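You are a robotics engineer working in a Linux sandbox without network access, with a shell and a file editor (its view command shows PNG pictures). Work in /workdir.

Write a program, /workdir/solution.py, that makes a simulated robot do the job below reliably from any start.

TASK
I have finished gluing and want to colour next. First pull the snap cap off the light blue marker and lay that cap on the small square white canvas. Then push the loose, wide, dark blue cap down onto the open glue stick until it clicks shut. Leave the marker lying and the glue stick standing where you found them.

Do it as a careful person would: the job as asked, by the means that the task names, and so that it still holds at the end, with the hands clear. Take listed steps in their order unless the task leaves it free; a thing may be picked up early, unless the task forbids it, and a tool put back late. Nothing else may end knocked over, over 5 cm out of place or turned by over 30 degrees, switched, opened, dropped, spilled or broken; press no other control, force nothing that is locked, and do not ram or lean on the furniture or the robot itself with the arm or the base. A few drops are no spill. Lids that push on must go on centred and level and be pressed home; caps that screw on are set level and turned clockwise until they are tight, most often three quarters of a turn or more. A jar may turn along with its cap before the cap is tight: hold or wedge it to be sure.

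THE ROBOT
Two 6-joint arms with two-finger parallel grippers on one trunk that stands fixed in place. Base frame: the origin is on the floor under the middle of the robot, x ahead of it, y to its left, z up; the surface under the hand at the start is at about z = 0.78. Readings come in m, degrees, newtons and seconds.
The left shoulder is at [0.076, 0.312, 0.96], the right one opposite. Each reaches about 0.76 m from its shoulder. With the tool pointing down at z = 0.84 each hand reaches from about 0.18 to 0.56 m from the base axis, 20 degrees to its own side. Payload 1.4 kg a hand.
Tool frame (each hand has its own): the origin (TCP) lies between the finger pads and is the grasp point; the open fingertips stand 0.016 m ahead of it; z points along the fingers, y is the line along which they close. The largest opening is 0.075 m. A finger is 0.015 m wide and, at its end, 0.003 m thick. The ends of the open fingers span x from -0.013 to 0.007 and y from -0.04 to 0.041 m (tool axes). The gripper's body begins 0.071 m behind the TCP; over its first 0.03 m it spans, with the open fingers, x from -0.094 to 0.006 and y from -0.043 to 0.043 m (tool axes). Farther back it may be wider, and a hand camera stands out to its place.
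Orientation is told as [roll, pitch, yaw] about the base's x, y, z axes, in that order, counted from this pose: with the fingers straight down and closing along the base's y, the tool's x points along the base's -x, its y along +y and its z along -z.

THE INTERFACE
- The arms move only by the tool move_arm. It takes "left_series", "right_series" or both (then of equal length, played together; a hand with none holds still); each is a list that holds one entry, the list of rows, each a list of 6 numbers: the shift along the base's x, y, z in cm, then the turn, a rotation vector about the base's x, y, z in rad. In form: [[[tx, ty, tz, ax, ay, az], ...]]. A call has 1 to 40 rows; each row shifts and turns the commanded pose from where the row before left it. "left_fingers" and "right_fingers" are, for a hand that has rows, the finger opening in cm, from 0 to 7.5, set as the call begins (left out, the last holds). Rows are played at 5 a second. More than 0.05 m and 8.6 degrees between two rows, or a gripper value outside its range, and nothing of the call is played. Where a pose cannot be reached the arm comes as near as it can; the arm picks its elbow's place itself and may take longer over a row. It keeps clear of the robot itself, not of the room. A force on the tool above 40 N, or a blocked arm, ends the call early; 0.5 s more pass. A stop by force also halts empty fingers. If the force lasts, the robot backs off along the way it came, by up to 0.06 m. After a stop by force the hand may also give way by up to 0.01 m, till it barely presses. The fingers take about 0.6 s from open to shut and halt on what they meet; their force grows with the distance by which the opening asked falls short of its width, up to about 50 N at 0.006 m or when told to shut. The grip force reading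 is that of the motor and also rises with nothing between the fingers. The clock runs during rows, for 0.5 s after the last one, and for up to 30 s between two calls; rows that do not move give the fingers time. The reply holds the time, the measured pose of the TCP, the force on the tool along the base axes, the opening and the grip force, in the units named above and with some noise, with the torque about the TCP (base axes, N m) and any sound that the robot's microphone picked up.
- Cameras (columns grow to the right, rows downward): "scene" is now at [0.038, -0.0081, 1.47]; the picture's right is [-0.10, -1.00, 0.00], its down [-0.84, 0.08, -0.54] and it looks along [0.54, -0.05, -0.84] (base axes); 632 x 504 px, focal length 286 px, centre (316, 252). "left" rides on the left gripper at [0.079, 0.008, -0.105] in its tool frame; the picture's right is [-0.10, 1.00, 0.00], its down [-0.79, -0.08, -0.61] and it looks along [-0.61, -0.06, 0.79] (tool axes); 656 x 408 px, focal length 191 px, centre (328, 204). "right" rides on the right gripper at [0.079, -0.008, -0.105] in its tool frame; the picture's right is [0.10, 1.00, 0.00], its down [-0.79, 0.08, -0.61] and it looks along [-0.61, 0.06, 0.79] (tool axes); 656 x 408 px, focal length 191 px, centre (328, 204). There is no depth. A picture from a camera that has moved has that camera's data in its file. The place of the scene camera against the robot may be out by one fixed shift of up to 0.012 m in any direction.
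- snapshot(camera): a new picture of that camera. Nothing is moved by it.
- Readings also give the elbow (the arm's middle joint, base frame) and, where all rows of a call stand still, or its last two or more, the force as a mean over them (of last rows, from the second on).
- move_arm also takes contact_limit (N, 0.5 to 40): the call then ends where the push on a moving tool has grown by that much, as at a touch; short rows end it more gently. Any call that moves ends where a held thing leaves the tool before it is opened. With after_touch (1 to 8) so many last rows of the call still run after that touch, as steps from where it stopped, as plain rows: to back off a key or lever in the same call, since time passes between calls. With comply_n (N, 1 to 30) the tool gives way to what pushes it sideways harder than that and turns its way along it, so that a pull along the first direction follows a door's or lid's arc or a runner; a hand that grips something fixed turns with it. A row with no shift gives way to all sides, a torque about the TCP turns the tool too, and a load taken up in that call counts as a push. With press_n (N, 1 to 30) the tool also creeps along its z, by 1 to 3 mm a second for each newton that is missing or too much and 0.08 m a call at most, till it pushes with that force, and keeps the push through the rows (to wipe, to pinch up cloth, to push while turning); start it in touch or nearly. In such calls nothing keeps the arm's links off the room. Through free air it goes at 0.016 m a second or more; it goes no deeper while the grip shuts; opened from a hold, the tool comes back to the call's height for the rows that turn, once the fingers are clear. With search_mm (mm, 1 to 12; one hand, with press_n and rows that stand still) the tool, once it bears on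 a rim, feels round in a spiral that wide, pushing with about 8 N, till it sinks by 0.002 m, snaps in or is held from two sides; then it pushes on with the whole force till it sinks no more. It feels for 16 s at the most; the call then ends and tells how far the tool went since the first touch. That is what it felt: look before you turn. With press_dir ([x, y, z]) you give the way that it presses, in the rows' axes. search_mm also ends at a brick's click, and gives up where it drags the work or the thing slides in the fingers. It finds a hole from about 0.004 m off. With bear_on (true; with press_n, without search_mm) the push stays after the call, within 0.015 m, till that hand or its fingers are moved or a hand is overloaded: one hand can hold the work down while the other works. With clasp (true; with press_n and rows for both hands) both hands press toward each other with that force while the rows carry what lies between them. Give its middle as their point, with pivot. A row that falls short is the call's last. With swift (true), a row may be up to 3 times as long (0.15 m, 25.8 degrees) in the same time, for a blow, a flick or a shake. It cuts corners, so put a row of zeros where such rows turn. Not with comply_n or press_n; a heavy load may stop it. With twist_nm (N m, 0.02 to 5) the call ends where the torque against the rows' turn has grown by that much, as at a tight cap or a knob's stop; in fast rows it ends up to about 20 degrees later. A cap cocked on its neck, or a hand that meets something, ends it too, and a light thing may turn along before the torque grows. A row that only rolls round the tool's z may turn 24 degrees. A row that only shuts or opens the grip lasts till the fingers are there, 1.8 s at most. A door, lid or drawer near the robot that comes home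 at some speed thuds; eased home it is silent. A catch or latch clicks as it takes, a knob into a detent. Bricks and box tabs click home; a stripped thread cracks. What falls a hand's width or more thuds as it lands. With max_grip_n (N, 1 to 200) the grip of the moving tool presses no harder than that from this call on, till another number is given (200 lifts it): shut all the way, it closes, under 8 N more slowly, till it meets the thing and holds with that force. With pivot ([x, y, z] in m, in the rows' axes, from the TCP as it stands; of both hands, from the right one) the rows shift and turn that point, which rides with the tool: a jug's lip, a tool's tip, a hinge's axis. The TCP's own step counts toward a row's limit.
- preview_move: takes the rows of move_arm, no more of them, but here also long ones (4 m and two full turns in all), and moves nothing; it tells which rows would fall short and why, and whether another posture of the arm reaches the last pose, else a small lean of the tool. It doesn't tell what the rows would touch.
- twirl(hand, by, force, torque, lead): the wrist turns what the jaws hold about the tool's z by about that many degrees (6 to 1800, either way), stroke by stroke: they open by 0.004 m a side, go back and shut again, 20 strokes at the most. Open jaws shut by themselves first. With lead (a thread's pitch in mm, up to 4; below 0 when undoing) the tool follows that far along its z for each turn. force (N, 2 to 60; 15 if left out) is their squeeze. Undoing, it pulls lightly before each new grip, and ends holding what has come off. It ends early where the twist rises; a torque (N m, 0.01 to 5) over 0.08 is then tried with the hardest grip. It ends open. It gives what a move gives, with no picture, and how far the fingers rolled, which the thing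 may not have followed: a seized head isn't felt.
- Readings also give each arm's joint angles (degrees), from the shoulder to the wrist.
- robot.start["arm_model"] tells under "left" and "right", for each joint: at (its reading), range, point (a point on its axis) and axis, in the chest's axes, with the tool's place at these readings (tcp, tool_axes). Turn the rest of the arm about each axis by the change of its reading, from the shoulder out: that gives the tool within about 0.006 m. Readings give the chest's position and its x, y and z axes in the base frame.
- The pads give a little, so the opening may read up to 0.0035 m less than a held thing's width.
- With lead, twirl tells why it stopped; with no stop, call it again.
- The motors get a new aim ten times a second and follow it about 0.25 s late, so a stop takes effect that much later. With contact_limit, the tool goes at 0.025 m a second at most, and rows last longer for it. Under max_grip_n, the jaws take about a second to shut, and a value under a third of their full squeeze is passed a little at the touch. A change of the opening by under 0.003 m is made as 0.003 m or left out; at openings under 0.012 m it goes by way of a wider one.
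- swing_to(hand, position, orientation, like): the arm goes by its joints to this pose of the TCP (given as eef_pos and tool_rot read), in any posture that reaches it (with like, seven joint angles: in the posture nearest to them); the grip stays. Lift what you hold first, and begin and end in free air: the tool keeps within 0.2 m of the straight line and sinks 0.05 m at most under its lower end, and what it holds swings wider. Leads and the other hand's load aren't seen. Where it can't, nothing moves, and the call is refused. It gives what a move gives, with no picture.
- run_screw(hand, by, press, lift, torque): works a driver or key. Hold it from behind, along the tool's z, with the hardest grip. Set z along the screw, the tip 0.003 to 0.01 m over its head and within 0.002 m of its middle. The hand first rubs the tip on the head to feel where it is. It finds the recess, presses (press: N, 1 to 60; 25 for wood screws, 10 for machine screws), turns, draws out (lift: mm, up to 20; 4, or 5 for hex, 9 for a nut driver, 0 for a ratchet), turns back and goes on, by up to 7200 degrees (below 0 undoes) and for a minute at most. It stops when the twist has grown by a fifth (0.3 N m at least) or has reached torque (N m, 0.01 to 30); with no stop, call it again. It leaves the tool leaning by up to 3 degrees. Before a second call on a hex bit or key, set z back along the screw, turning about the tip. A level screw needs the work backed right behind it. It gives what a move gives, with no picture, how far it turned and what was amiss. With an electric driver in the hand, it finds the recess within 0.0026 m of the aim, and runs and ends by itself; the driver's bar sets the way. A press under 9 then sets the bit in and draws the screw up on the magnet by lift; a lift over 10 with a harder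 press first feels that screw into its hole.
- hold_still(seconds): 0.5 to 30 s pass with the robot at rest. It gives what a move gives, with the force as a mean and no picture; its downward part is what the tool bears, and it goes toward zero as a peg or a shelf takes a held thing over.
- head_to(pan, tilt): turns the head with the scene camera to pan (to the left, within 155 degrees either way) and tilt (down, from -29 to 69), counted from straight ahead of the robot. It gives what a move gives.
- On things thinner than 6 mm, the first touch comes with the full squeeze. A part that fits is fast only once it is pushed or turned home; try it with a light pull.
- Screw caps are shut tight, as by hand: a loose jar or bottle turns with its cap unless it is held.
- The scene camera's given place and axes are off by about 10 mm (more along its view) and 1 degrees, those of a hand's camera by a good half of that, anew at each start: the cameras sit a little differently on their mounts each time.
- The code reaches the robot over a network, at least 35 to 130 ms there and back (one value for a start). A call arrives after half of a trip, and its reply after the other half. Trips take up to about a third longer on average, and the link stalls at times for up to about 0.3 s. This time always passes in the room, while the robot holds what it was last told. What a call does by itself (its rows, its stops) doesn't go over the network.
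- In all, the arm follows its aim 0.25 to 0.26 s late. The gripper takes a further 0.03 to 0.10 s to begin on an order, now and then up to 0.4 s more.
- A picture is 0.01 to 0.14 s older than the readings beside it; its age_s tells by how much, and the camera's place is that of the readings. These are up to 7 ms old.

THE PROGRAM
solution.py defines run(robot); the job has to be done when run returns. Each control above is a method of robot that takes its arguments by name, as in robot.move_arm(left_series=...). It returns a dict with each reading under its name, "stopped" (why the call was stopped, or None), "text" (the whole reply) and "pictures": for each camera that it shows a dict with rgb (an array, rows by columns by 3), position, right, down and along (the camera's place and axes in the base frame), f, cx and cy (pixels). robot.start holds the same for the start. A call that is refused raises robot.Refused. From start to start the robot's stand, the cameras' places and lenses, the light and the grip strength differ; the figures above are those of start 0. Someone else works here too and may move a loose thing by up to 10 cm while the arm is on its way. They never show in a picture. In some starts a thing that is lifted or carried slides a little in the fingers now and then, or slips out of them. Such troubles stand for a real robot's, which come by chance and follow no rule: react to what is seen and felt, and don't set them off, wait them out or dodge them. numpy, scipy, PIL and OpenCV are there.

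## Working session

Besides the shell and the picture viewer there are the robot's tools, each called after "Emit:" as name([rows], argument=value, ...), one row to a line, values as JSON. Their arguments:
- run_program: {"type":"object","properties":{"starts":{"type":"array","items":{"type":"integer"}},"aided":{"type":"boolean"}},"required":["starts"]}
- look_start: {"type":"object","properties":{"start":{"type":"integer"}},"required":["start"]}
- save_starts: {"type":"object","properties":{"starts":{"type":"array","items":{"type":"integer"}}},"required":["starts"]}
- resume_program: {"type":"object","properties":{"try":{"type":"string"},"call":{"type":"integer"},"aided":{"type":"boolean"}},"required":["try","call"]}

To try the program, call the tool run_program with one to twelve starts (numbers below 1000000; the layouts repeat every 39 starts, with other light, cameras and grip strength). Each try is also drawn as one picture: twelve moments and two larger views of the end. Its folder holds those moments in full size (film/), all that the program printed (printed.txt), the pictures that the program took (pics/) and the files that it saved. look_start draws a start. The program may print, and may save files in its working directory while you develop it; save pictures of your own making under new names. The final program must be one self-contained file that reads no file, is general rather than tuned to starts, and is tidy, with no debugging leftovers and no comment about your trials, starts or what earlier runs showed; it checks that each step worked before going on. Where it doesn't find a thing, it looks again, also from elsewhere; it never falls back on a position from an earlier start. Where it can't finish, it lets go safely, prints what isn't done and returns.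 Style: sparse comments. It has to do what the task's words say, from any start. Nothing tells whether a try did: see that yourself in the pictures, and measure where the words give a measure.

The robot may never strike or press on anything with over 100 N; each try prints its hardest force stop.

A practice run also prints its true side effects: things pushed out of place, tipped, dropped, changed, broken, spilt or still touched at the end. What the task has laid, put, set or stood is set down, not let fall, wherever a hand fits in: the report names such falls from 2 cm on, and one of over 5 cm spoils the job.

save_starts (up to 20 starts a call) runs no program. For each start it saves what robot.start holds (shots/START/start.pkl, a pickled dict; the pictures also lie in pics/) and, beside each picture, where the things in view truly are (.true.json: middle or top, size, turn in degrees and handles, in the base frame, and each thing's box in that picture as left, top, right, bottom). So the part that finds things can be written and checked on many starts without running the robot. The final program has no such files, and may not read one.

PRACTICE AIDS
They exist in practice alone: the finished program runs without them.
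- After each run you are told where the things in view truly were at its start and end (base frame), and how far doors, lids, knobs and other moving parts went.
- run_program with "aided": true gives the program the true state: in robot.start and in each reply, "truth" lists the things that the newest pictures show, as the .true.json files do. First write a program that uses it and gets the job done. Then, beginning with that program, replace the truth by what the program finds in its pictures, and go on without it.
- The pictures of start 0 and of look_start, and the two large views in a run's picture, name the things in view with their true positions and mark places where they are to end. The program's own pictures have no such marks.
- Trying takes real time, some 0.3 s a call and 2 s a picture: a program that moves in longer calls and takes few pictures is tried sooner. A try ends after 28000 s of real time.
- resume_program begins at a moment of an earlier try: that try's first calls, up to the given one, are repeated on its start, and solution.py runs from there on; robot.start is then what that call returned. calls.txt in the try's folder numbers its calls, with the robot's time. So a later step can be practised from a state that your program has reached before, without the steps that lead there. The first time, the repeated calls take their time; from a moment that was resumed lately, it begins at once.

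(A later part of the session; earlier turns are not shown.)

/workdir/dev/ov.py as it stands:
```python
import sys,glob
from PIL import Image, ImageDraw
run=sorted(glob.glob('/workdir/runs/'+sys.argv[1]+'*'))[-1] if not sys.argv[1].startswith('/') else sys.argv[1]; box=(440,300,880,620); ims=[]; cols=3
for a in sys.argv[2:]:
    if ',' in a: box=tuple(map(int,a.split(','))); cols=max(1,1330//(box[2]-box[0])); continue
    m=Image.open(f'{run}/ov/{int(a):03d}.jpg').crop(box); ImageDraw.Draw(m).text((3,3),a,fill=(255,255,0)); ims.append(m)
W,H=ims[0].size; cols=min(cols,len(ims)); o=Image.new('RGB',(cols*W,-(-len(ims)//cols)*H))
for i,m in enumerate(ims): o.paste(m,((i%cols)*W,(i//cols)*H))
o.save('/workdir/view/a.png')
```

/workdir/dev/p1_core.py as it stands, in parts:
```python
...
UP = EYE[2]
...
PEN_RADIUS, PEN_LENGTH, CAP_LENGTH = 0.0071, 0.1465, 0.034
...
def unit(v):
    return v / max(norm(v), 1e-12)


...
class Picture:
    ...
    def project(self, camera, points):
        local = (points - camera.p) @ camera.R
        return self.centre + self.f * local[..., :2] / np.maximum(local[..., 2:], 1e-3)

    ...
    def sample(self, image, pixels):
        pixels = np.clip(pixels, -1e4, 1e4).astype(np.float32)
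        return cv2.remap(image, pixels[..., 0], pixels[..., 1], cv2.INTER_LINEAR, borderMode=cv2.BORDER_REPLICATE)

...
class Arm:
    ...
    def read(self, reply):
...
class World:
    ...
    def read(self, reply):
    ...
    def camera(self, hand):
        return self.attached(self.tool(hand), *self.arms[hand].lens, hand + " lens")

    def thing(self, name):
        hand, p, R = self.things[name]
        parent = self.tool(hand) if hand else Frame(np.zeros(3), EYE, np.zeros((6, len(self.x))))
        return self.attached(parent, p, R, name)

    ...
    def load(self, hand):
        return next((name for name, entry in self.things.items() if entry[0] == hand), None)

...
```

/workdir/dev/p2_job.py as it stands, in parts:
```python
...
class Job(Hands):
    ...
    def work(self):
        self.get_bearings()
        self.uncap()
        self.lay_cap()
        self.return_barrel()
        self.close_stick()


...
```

View /workdir/runs/010_start13/film.png

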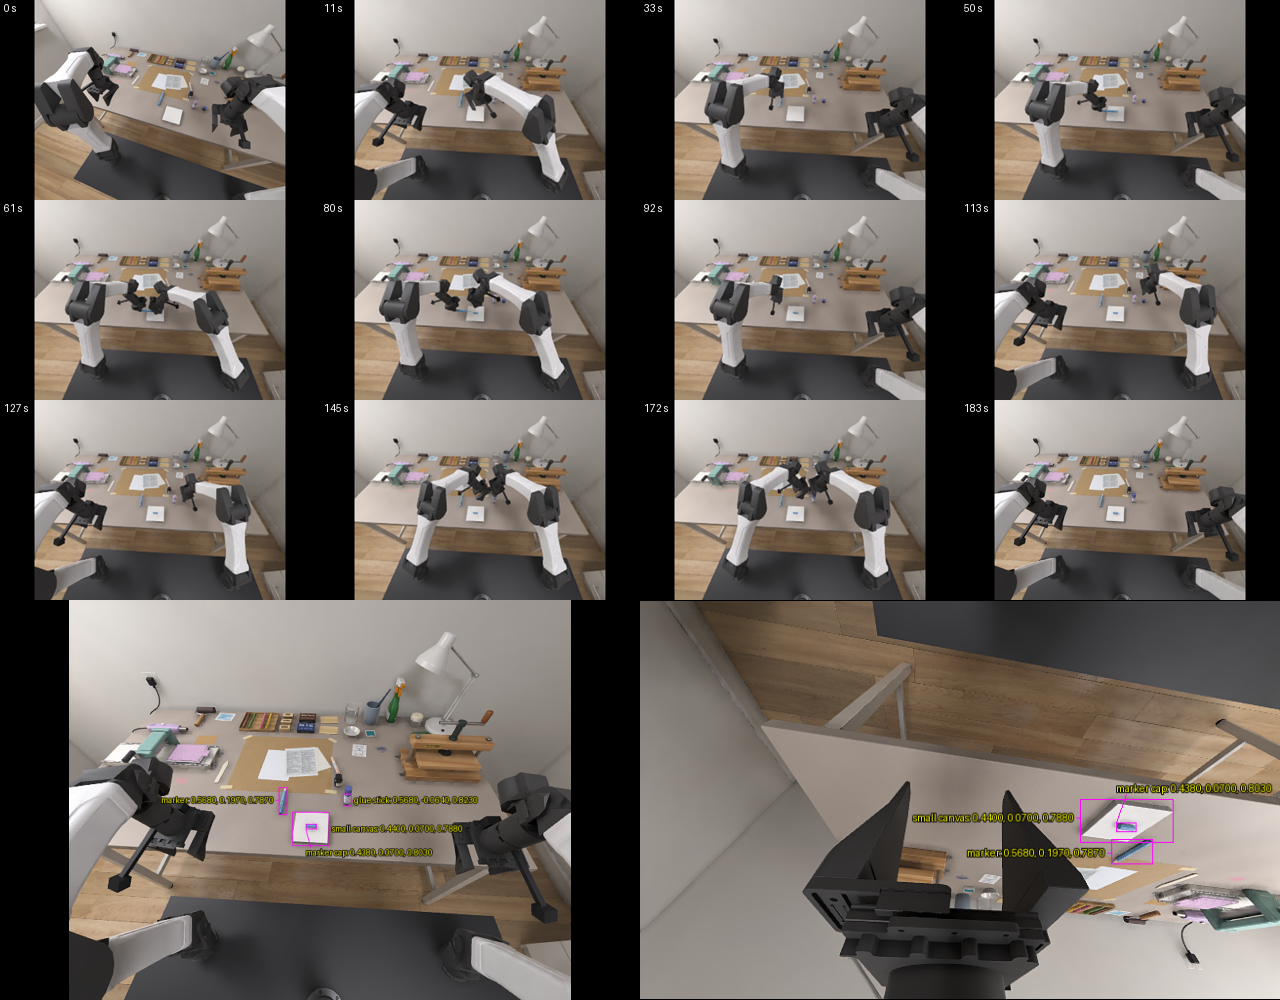

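```bash
cd /workdir; for s in 1 15; do grep -B16 -m1 SETBACK runs/010_start$s/log.txt | cut -c1-170; echo; done; grep -E "insert|truth" runs/010_start8/log.txt | tail -38 | cut -c1-150
```

```text
      truth glue stick[0.559, -0.07, 0.824]t1y-90.0 glue stick cap[0.557, -0.069, 0.875]t1y-77.0
87 look l canvas,cap,lid,stick dtool [0.0 0.1 0.0] 0.0 stick[561.1 -75.3 822.9] lid@r[559.2 -74.3 873.7] rel [-2.0  0.8 81.4]
88 t150 insert<close_stick r tcp [554.8 -76.4 895.2] lag [-2  0 -8] Fz-1 w25.6  miss [-1.2  1.7 -0.9] 0.5
89 look r canvas,cap,lid,stick dtool [ 0.2 -0.1 -0.1] 0.0 stick[561.4 -75.3 822.9] lid@r[559.9 -73.7 874.9] rel [-1.5  1.6 82.6]
      truth glue stick[0.56, -0.07, 0.823]t0y-90.0 glue stick cap[0.558, -0.068, 0.876]t1y-77.0
90 look l canvas,cap,lid,stick dtool [ 0.0 -0.0 -0.1] 0.0 stick[561.4 -75.3 822.9] lid@r[560.0 -73.7 874.9] rel [-1.5  1.5 82.6]
91 t152 insert<close_stick r tcp [556.2 -77.7 895.8] lag [-3  1 -8] Fz-0 w25.6  miss [-0.2  0.3 -0.3] 0.3
92 look r canvas,cap,lid,stick dtool [ 0.0  0.1 -0.1] 0.0 stick[561.5 -75.2 822.9] lid@r[561.1 -74.9 875.7] rel [-0.2  0.4 83.3]
      truth glue stick cap[0.559, -0.07, 0.877]t1y-78.0
93 look l canvas,cap,lid,stick dtool [-0.0 -0.0 -0.0] 0.0 stick[561.7 -75.2 822.9] lid@r[561.3 -74.9 875.8] rel [-0.3  0.3 83.4]
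94 t154 insert<close_stick r tcp [556.0 -78.8 890.0] lag [-2  1  6] Fz1 w25.6  miss [-0.7 -0.9 -1.8] 0.3
95 t156 insert<close_stick r tcp [557.3 -79.3 889.4] lag [-2  0  4] Fz0 w25.6  miss [ 0.6 -1.4  1.6] 0.2
96 t157 insert<close_stick r tcp [563.3 -76.0 890.3] lag [ 6  2 15] Fz4 w25.6  miss [6.6 1.9 6.9] 2.0
97 look r canvas,cap,lid dtool [-0.0  0.2  0.1] 0.1 stick[561.6 -75.2 822.9] lid@r[568.8 -72.9 870.6] rel [ 7.6  2.5 78.3]
      truth glue stick[0.564, -0.068, 0.824]t5y-90.0 glue stick cap[0.567, -0.068, 0.872]t1y-78.0
98 look l canvas,cap,lid dtool [-0.0 -0.0 -0.0] 0.0 stick[561.6 -75.1 822.9] lid@r[568.9 -73.1 871.0] rel [ 7.6  2.2 78.7]
   !! SETBACK lost sight of the stick

82 look l cap,lid,stick dtool [-0.2  0.0 -0.0] 0.0 stick[504.4 -68.5 822.9] lid@r[504.5 -67.4 883.3] rel [ 0.1  1.2 91.0]
83 t145 insert<close_stick r tcp [501.0 -69.1 891.1] lag [1 1 7] Fz2 w25.5  miss [-0.7  1.1 -1.9] 0.4
84 t146 insert<close_stick r tcp [501.7 -68.5 890.3] lag [1 2 8] Fz3 w25.5  miss [-0.1  1.7  1.4] 0.3
85 look r barrel,cap,lid,stick dtool [0.2 0.3 0.5] 0.1 stick[504.4 -68.4 822.9] lid@r[505.1 -66.5 876.6] rel [ 0.5  1.9 84.3]
      truth glue stick cap[0.51, -0.069, 0.878]t2y-81.0
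86 look l cap,lid,stick dtool [-0.1 -0.0 -0.1] 0.0 stick[504.4 -68.5 822.9] lid@r[504.7 -66.8 877.0] rel [ 0.3  1.8 84.6]
87 t148 insert<close_stick r tcp [501.1 -70.1 888.1] lag [1 1 6] Fz2 w25.5  miss [-0.6 -0.1 -1.8] 0.2
88 look r barrel,cap,lid,stick dtool [ 0.0  0.0 -0.2] 0.1 stick[504.4 -68.4 822.9] lid@r[504.1 -68.6 873.6] rel [-0.6 -0.2 81.2]
      truth glue stick cap[0.509, -0.071, 0.875]t2y-81.0
89 look l cap,lid,stick dtool [0.0 0.0 0.1] 0.0 stick[504.3 -68.4 822.9] lid@r[503.9 -68.7 873.6] rel [-0.6 -0.3 81.3]
90 t150 insert<close_stick r tcp [502.0 -70.5 886.4] lag [ 0  0 -5] Fz0 w25.5  miss [ 0.5 -0.4  0.4] 0.3
91 t151 insert<close_stick r tcp [502.7 -71.0 884.2] lag [ 0  0 -4] Fz1 w25.5  miss [ 1.2 -1.0  2.2] 0.2
92 t153 insert<close_stick r tcp [506.9 -67.2 883.8] lag [ 8  2 15] Fz4 w25.5  miss [5.5 2.9 6.3] 1.7
93 look r barrel,cap,lid dtool [-0.1  0.6  0.6] 0.1 stick[504.3 -68.4 822.9] lid@r[510.4 -64.6 870.5] rel [ 6.2  4.0 78.1]
      truth glue stick[0.513, -0.068, 0.824]t4y-90.0 glue stick cap[0.515, -0.067, 0.873]t4y-81.0
94 look l cap,lid dtool [-0.1 -0.2 -0.0] 0.0 stick[504.3 -68.4 822.9] lid@r[510.2 -65.3 871.3] rel [ 6.1  3.4 79.0]
   !! SETBACK lost sight of the stick

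      truth marker[0.341, 0.217, 0.816]t94y179.0 marker cap[0.338, 0.12, 0.808]t84y180.0
      truth marker[0.341, 0.218, 0.816]t94y179.0 marker cap[0.341, 0.123, 0.803]t90y179.0 small canvas[0.342, 0.121, 0.788]t0y-90.0
      truth marker[0.466, 0.248, 0.819]t94y-91.0
      truth marker[0.465, 0.245, 0.791]t93y-92.0
      truth marker[0.468, 0.245, 0.787]t90y-92.0
      truth glue stick cap[0.47, -0.101, 0.809]t0y-90.0
      truth glue stick cap[0.461, -0.022, 0.899]t2y-81.0
      truth glue stick cap[0.461, -0.021, 0.899]t2y-81.0
79 t144 insert<close_stick r tcp [460.2 -24.1 894.0] lag [-2  0 -6] Fz-1 w26.0  miss [-2.6  1.2 -0.7] 0.5
      truth glue stick cap[0.458, -0.019, 0.883]t2y-80.0
82 t146 insert<close_stick r tcp [461.9 -25.9 895.4] lag [-1  0  3] Fz-1 w26.0  miss [-0.5 -0.2  0.7] 0.2
      truth glue stick cap[0.459, -0.02, 0.884]t3y-81.0
85 t148 insert<close_stick r tcp [462.1 -26.2 890.6] lag [0 1 5] Fz1 w26.0  miss [-0.2 -0.3 -0.0] 0.2
86 t149 insert<close_stick r tcp [462.4 -26.0 887.6] lag [1 0 6] Fz2 w26.0  miss [ 0.1 -0.1  0.9] 0.2
      truth glue stick cap[0.46, -0.021, 0.876]t3y-81.0
89 t151 insert<close_stick r tcp [462.6 -27.5 884.5] lag [-1 -2  3] Fz-1 w26.0  miss [ 0.0 -1.7  0.7] 0.4
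90 t152 insert<close_stick r tcp [463.2 -27.1 882.5] lag [-1 -3  5] Fz0 w26.0  miss [ 0.6 -1.2  2.7] 0.3
91 t154 insert<close_stick r tcp [467.3 -24.5 882.7] lag [ 5  1 12] Fz4 w26.0  miss [4.7 1.4 7.4] 1.4
      truth glue stick[0.462, -0.019, 0.824]t2y-90.0 glue stick cap[0.465, -0.018, 0.872]t2y-81.0
94 t158 insert<close_stick r tcp [463.4 -26.3 896.4] lag [ 0 -2 -7] Fz-1 w26.0  miss [ 1.1 -0.1  1.2] 0.3
      truth glue stick[0.46, -0.02, 0.823]t0y-90.0 glue stick cap[0.461, -0.019, 0.885]t2y-80.0
97 t160 insert<close_stick r tcp [462.0 -26.6 892.2] lag [ 0 -2 -5] Fz-0 w26.0  miss [ 0.1 -0.1  0.5] 0.2
98 t161 insert<close_stick r tcp [462.0 -25.8 889.6] lag [ 0 -1 -3] Fz0 w26.0  miss [0.1 0.7 1.8] 0.2
      truth glue stick cap[0.46, -0.019, 0.878]t2y-81.0
101 t163 insert<close_stick r tcp [463.2 -25.8 885.9] lag [ 1 -1 -3] Fz-0 w26.0  miss [1.4 0.6 1.2] 0.5
102 t164 insert<close_stick r tcp [462.4 -25.9 883.3] lag [ 0 -1 -2] Fz1 w26.0  miss [0.6 0.5 2.6] 0.6
103 t166 insert<close_stick r tcp [465.1 -24.5 882.7] lag [ 5  2 12] Fz4 w26.0  miss [3.3 2.0 6.5] 1.3
      truth glue stick[0.462, -0.018, 0.824]t2y-90.0 glue stick cap[0.464, -0.018, 0.872]t2y-81.0
106 t170 insert<close_stick r tcp [462.6 -26.6 893.6] lag [ 0 -2  1] Fz-1 w26.0  miss [ 0.6 -0.7 -1.8] 0.2
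      truth glue stick[0.461, -0.019, 0.823]t0y-90.0 glue stick cap[0.461, -0.019, 0.882]t0y-80.0
109 t172 insert<close_stick r tcp [461.4 -25.1 891.6] lag [1 0 5] Fz1 w26.0  miss [-0.4  1.2  0.5] 0.3
110 t173 insert<close_stick r tcp [461.9 -25.6 888.1] lag [1 1 6] Fz0 w26.0  miss [0.1 0.7 1.1] 0.3
      truth glue stick cap[0.461, -0.019, 0.874]t1y-82.0
113 t175 insert<close_stick r tcp [461.6 -26.1 885.4] lag [1 1 5] Fz1 w26.0  miss [ 0.0  0.2 -0.4] 0.1
114 t176 insert<close_stick r tcp [461.6 -26.5 883.0] lag [1 1 7] Fz3 w26.0  miss [ 0.1 -0.2  1.3] 0.1
115 t178 insert<close_stick r tcp [462.2 -26.1 878.7] lag [2 0 7] Fz1 w26.0  miss [0.7 0.2 1.5] 0.2
      truth glue stick cap[0.461, -0.019, 0.867]t1y-82.0
      truth glue stick[0.462, -0.018, 0.823]t0y-90.0 glue stick cap[0.462, -0.018, 0.863]t0y-82.0
```

```bash
cd /workdir; ls runs/010_start15/ov | tail -6;  python3 dev/ov.py 010_start15 440,180,880,640 $(ls runs/010_start15/ov | tail -6 | sed 's/.jpg//')
```

```text
085.jpg
086.jpg
088.jpg
089.jpg
093.jpg
094.jpg
```

View /workdir/view/a.png

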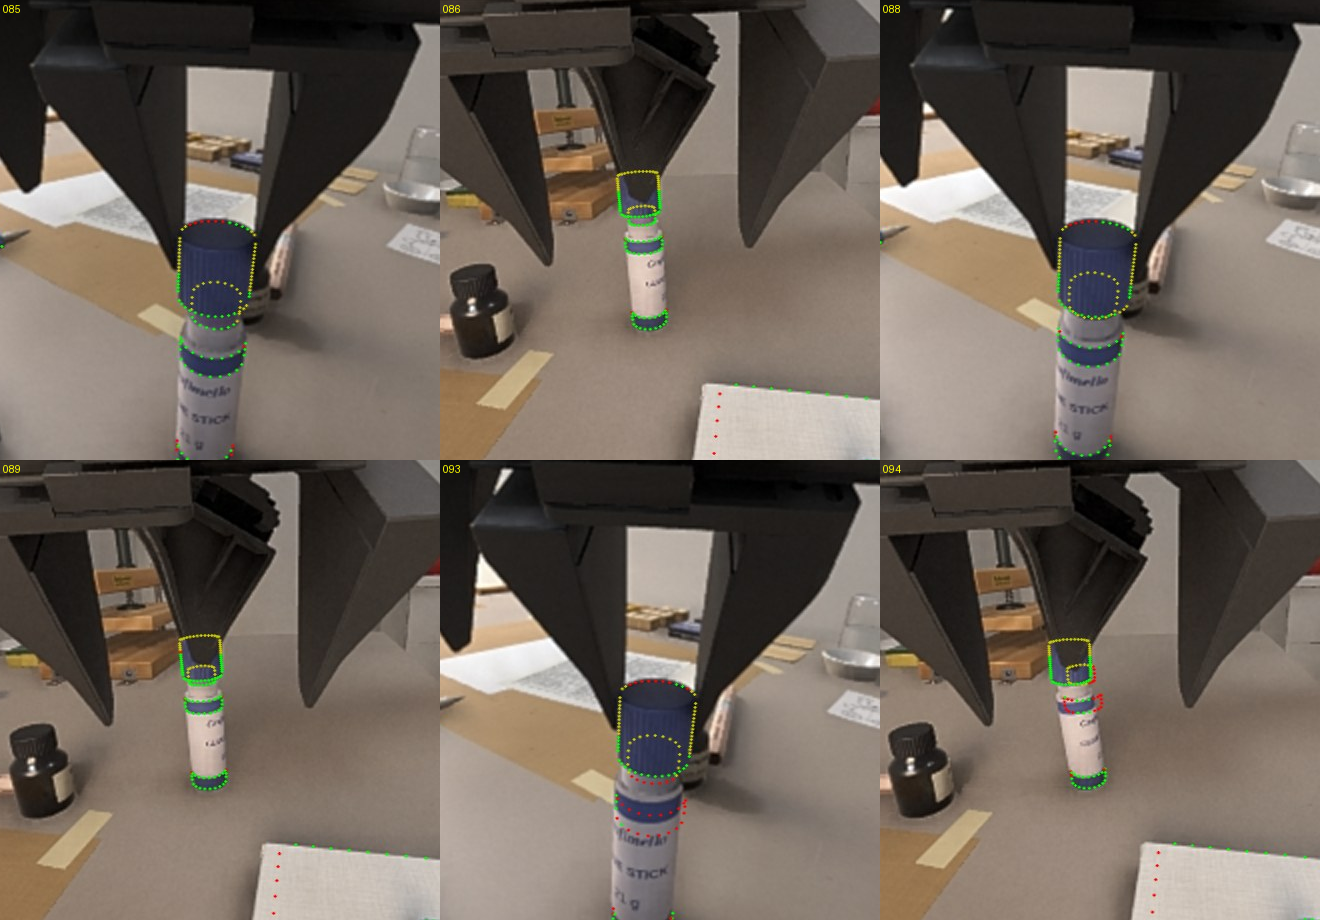

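```bash
cd /workdir; for s in 14 15; do grep -A26 -m1 "grip<close_on<uncap" runs/010_start$s/log.txt | cut -c1-165; echo; done
```

```text
37 t65 grip<close_on<uncap r tcp [335.4  56.2 825.5] lag [2 1 4] Fz0 w13.8 
38 t68 uncap l tcp [341.0 183.7 831.7] lag [  1 -24   4] Fz-1 w13.5 
38 t68 uncap r tcp [337.3  54.3 830.6] lag [ 5 27 10] Fz-2 w13.9 
39 t69 uncap l tcp [341.4 215.8 827.9] lag [ 1 -4  0] Fz0 w13.5  heard: pop
39 t69 uncap r tcp [330.9  18.8 818.0] lag [-1  3 -4] Fz-2 w13.8  heard: pop
40 look r canvas dtool [ 0.2 -0.1 -0.1] 0.1 canvas[337.7  67.2 779.9] barrel@l[340.5 174.5 818.0] cap@r[330.9  26.9 807.1]
      truth marker[0.342, 0.164, 0.815]t94y180.0 marker cap[0.334, 0.031, 0.809]t85y179.0
41 t71 lay<lay_cap r tcp [341.3  57.4 832.0] lag [ 1 -1  3] Fz0 w13.8  miss [ 3.4 -1.6  1.2] 0.4
42 look r canvas dtool [ 0.3 -0.5  0.6] 0.1 barrel@l[340.9 174.5 818.1] cap@r[341.4  65.1 821.7]
      truth marker[0.342, 0.165, 0.815]t94y180.0 marker cap[0.344, 0.07, 0.824]t85y179.0
43 t73 lay<lay_cap r tcp [338.1  58.3 822.4] lag [4 1 7] Fz1 w13.8  miss [ 0.3 -0.7  0.6] 0.2
44 look r canvas dtool [ 0.3 -0.2 -0.2] 0.1 barrel@l[340.9 174.6 818.1] cap@r[338.3  66.4 811.4]
      truth marker[0.342, 0.165, 0.815]t94y179.0 marker cap[0.341, 0.071, 0.814]t85y179.0
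45 t75 lay<lay_cap r tcp [338.3  59.8 813.0] lag [ 4  2 10] Fz2 w13.8  miss [0.5 0.9 4.2] 0.3
46 t76 grip<release<lay<lay_cap r tcp [337.7  60.3 812.6] lag [ 3  3 10] Fz4 w37.8 
47 t79 rise<lay<lay_cap r tcp [337.7  61.3 871.5] lag [-2 -1 -9] Fz-3 w37.8  miss [-0.0  0.9 -1.1] 0.5
48 look r barrel,canvas,cap dtool [-8.2  0.9  0.2] 0.4 barrel@l[332.7 177.0 816.5] cap[337.0  67.1 805.9]
      truth marker cap[0.348, 0.072, 0.803]t90y177.0 small canvas[0.348, 0.07, 0.788]t0y-90.0
49 t81 rise<park<lay_cap r tcp [330.5  62.3 915.5] lag [ 0 -1 -9] Fz-3 w37.8  miss [0.9 0.2 0.5] 0.2
50 t86 park<lay_cap r tcp [ 226.1 -338.1  985.6] lag [ 0  3 -2] Fz-2 w74.8 
51 t93 lay<return_barrel l tcp [409.2 202.0 829.9] lag [-1  0  0] Fz2 w13.5  miss [ 0.2  2.2 -0.9] 0.4
52 look l barrel,lid,stick dtool [ 0.1 -0.6  0.5] 0.1 barrel@l[451.4 202.7 820.4]
      truth marker[0.467, 0.206, 0.818]t93y-89.0
53 t95 lay<return_barrel l tcp [408.6 194.9 805.8] lag [1 0 4] Fz2 w13.5  miss [0.2 0.2 1.0] 0.2
54 look l barrel,lid,stick dtool [-0.1 -0.2 -0.4] 0.2 barrel@l[450.5 195.2 795.7]
      truth marker[0.466, 0.198, 0.793]t93y-90.0
55 t97 lay<return_barrel l tcp [410.5 193.9 799.6] lag [ 4 -1 12] Fz7 w13.5  miss [ 2.0 -0.6  7.9] 0.7

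36 t65 grip<close_on<uncap r tcp [389.4  61.9 826.6] lag [1 0 4] Fz-0 w14.0 
37 t67 uncap l tcp [391.6 190.4 834.2] lag [  1 -22   4] Fz-0 w13.4 
37 t67 uncap r tcp [388.6  61.9 829.4] lag [ 2 26  8] Fz-1 w14.0 
38 t69 uncap l tcp [394.1 220.6 831.2] lag [ 3 -4  2] Fz0 w13.4  heard: pop
38 t69 uncap r tcp [387.6  27.3 820.7] lag [ 2  3 -2] Fz-1 w14.0  heard: pop
39 look r canvas dtool [ 1.4 -0.4 -0.3] 0.2 canvas[390.2  72.2 779.9] barrel@l[394.6 180.2 820.8] cap@r[388.9  35.1 809.6]
      truth marker[0.394, 0.167, 0.816]t95y180.0 marker cap[0.389, 0.035, 0.812]t86y179.0
40 t70 lay<lay_cap r tcp [392.0  61.7 828.9] lag [1 0 4] Fz1 w14.0  miss [ 1.8 -2.2 -1.9] 0.4
41 look r canvas dtool [-0.2 -0.2  0.5] 0.0 barrel@l[393.1 180.8 820.6] cap@r[391.8  69.8 818.6]
      truth marker[0.392, 0.167, 0.816]t95y179.0 marker cap[0.392, 0.07, 0.821]t86y179.0
42 t72 lay<lay_cap r tcp [392.1  63.3 824.1] lag [5 0 8] Fz1 w14.0  miss [ 1.8 -0.6  2.3] 0.1
43 look r canvas dtool [-0.3  0.1  0.2] 0.0 barrel@l[393.0 180.8 820.6] cap@r[391.8  71.7 813.6]
      truth marker cap[0.392, 0.072, 0.816]t86y179.0
44 t74 lay<lay_cap r tcp [391.0  64.3 813.4] lag [ 5  1 12] Fz3 w14.0  miss [0.7 0.4 4.6] 0.0
45 t76 grip<release<lay<lay_cap r tcp [389.9  64.9 813.2] lag [ 4  1 12] Fz3 w37.8 
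46 t79 rise<lay<lay_cap r tcp [389.3  65.5 870.6] lag [ -1  -2 -10] Fz-2 w38.1  miss [-0.7  0.6 -2.6] 0.4
47 look r barrel,cap dtool [-5.8  0.7 -0.1] 0.1 barrel@l[386.4 181.6 818.2] cap[391.5  72.7 806.4]
      truth marker cap[0.397, 0.073, 0.803]t90y177.0 small canvas[0.398, 0.071, 0.788]t0y-90.0
48 t80 rise<park<lay_cap r tcp [383.7  66.2 914.2] lag [ -1  -1 -11] Fz-2 w38.1  miss [ 0.3  0.0 -0.8] 0.1
49 t86 park<lay_cap r tcp [ 227.4 -336.3  989.2] lag [ 1  1 -1] Fz-0 w75.0 
50 t93 lay<return_barrel l tcp [462.6 202.1 833.8] lag [0 1 4] Fz1 w13.4  miss [0.7 3.3 1.9] 0.4
51 look l barrel,lid,stick dtool [ 0.1 -0.6 -0.1] 0.1 barrel@l[504.0 203.2 823.0]
      truth marker[0.522, 0.2, 0.819]t94y-91.0
52 t95 lay<return_barrel l tcp [460.7 199.9 804.3] lag [3 1 6] Fz1 w13.4  miss [-0.7  0.9 -0.6] 0.5
53 look l lid,stick dtool [-0.3  0.1  0.4] 0.2 barrel@l[501.9 200.5 794.7]
      truth marker[0.52, 0.197, 0.791]t94y-92.0
54 t98 lay<return_barrel l tcp [467.9 197.7 800.1] lag [11 -1 14] Fz4 w13.4  miss [ 6.6 -1.3  8.2] 1.8
```

```bash
cd /workdir; cat > dev/t_pen.py <<'E'
import pickle,sys,glob,os
os.environ['REPLAY']='1'
exec(open('/workdir/dev/p1_core.py').read()); exec(open('/workdir/dev/p2_job.py').read())
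class Stop(Exception): pass
class Replay:
    class Refused(Exception): pass
    def __init__(s,run): s.start,s.calls=pickle.load(open(run+'/calls.pkl','rb')); s.k=0
    def __getattr__(s,name):
        def f(**kw):
            n,_,rep=s.calls[s.k]; s.k+=1
            if n!=name: raise Stop()
            return rep
        return f
if __name__=='__main__':
  strips=[]
  for run in sorted(glob.glob('/workdir/runs/010_start*'))[:int(sys.argv[1])]:
    row=[]
    class J(Job):
        def shoot(s,c): s.pic=super().shoot(c); return s.pic
        def look(s,hand,*seek):
            seen=super().look(hand,*seek)
            if hand=='left' and 'marker' in seen and len(row)<5:
                b=s.world.thing('marker'); cam=s.world.camera(hand)
                eye=b.R.T@(cam.p-b.p); tw=unit(eye*[1,1,0]); ac=np.cross(UP,tw)
                z,a=np.meshgrid(np.arange(-0.005,0.152,0.0006),np.linspace(-1,1,30))
                loc=(np.sqrt(1-a**2)[...,None]*tw+a[...,None]*ac)*PEN_RADIUS+z[...,None]*UP
                row.append(np.pad(s.pic.sample(s.pic.rgb,s.pic.project(cam,b.p+loc@b.R.T)),((2,2),(1,1),(0,0))))
            if s.world.load('left'): raise Stop()
            return seen
    try: J(Replay(run)).work()
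    except Stop: pass
    while len(row)<5: row.append(0*row[0])
    strips.append(np.hstack(row))
  cv2.imwrite('/workdir/view/a.png',np.clip(np.vstack(strips)*1.3,0,255).astype(np.uint8)[...,::-1])
E
python3 dev/t_pen.py 12
```

```text
(no output)
```

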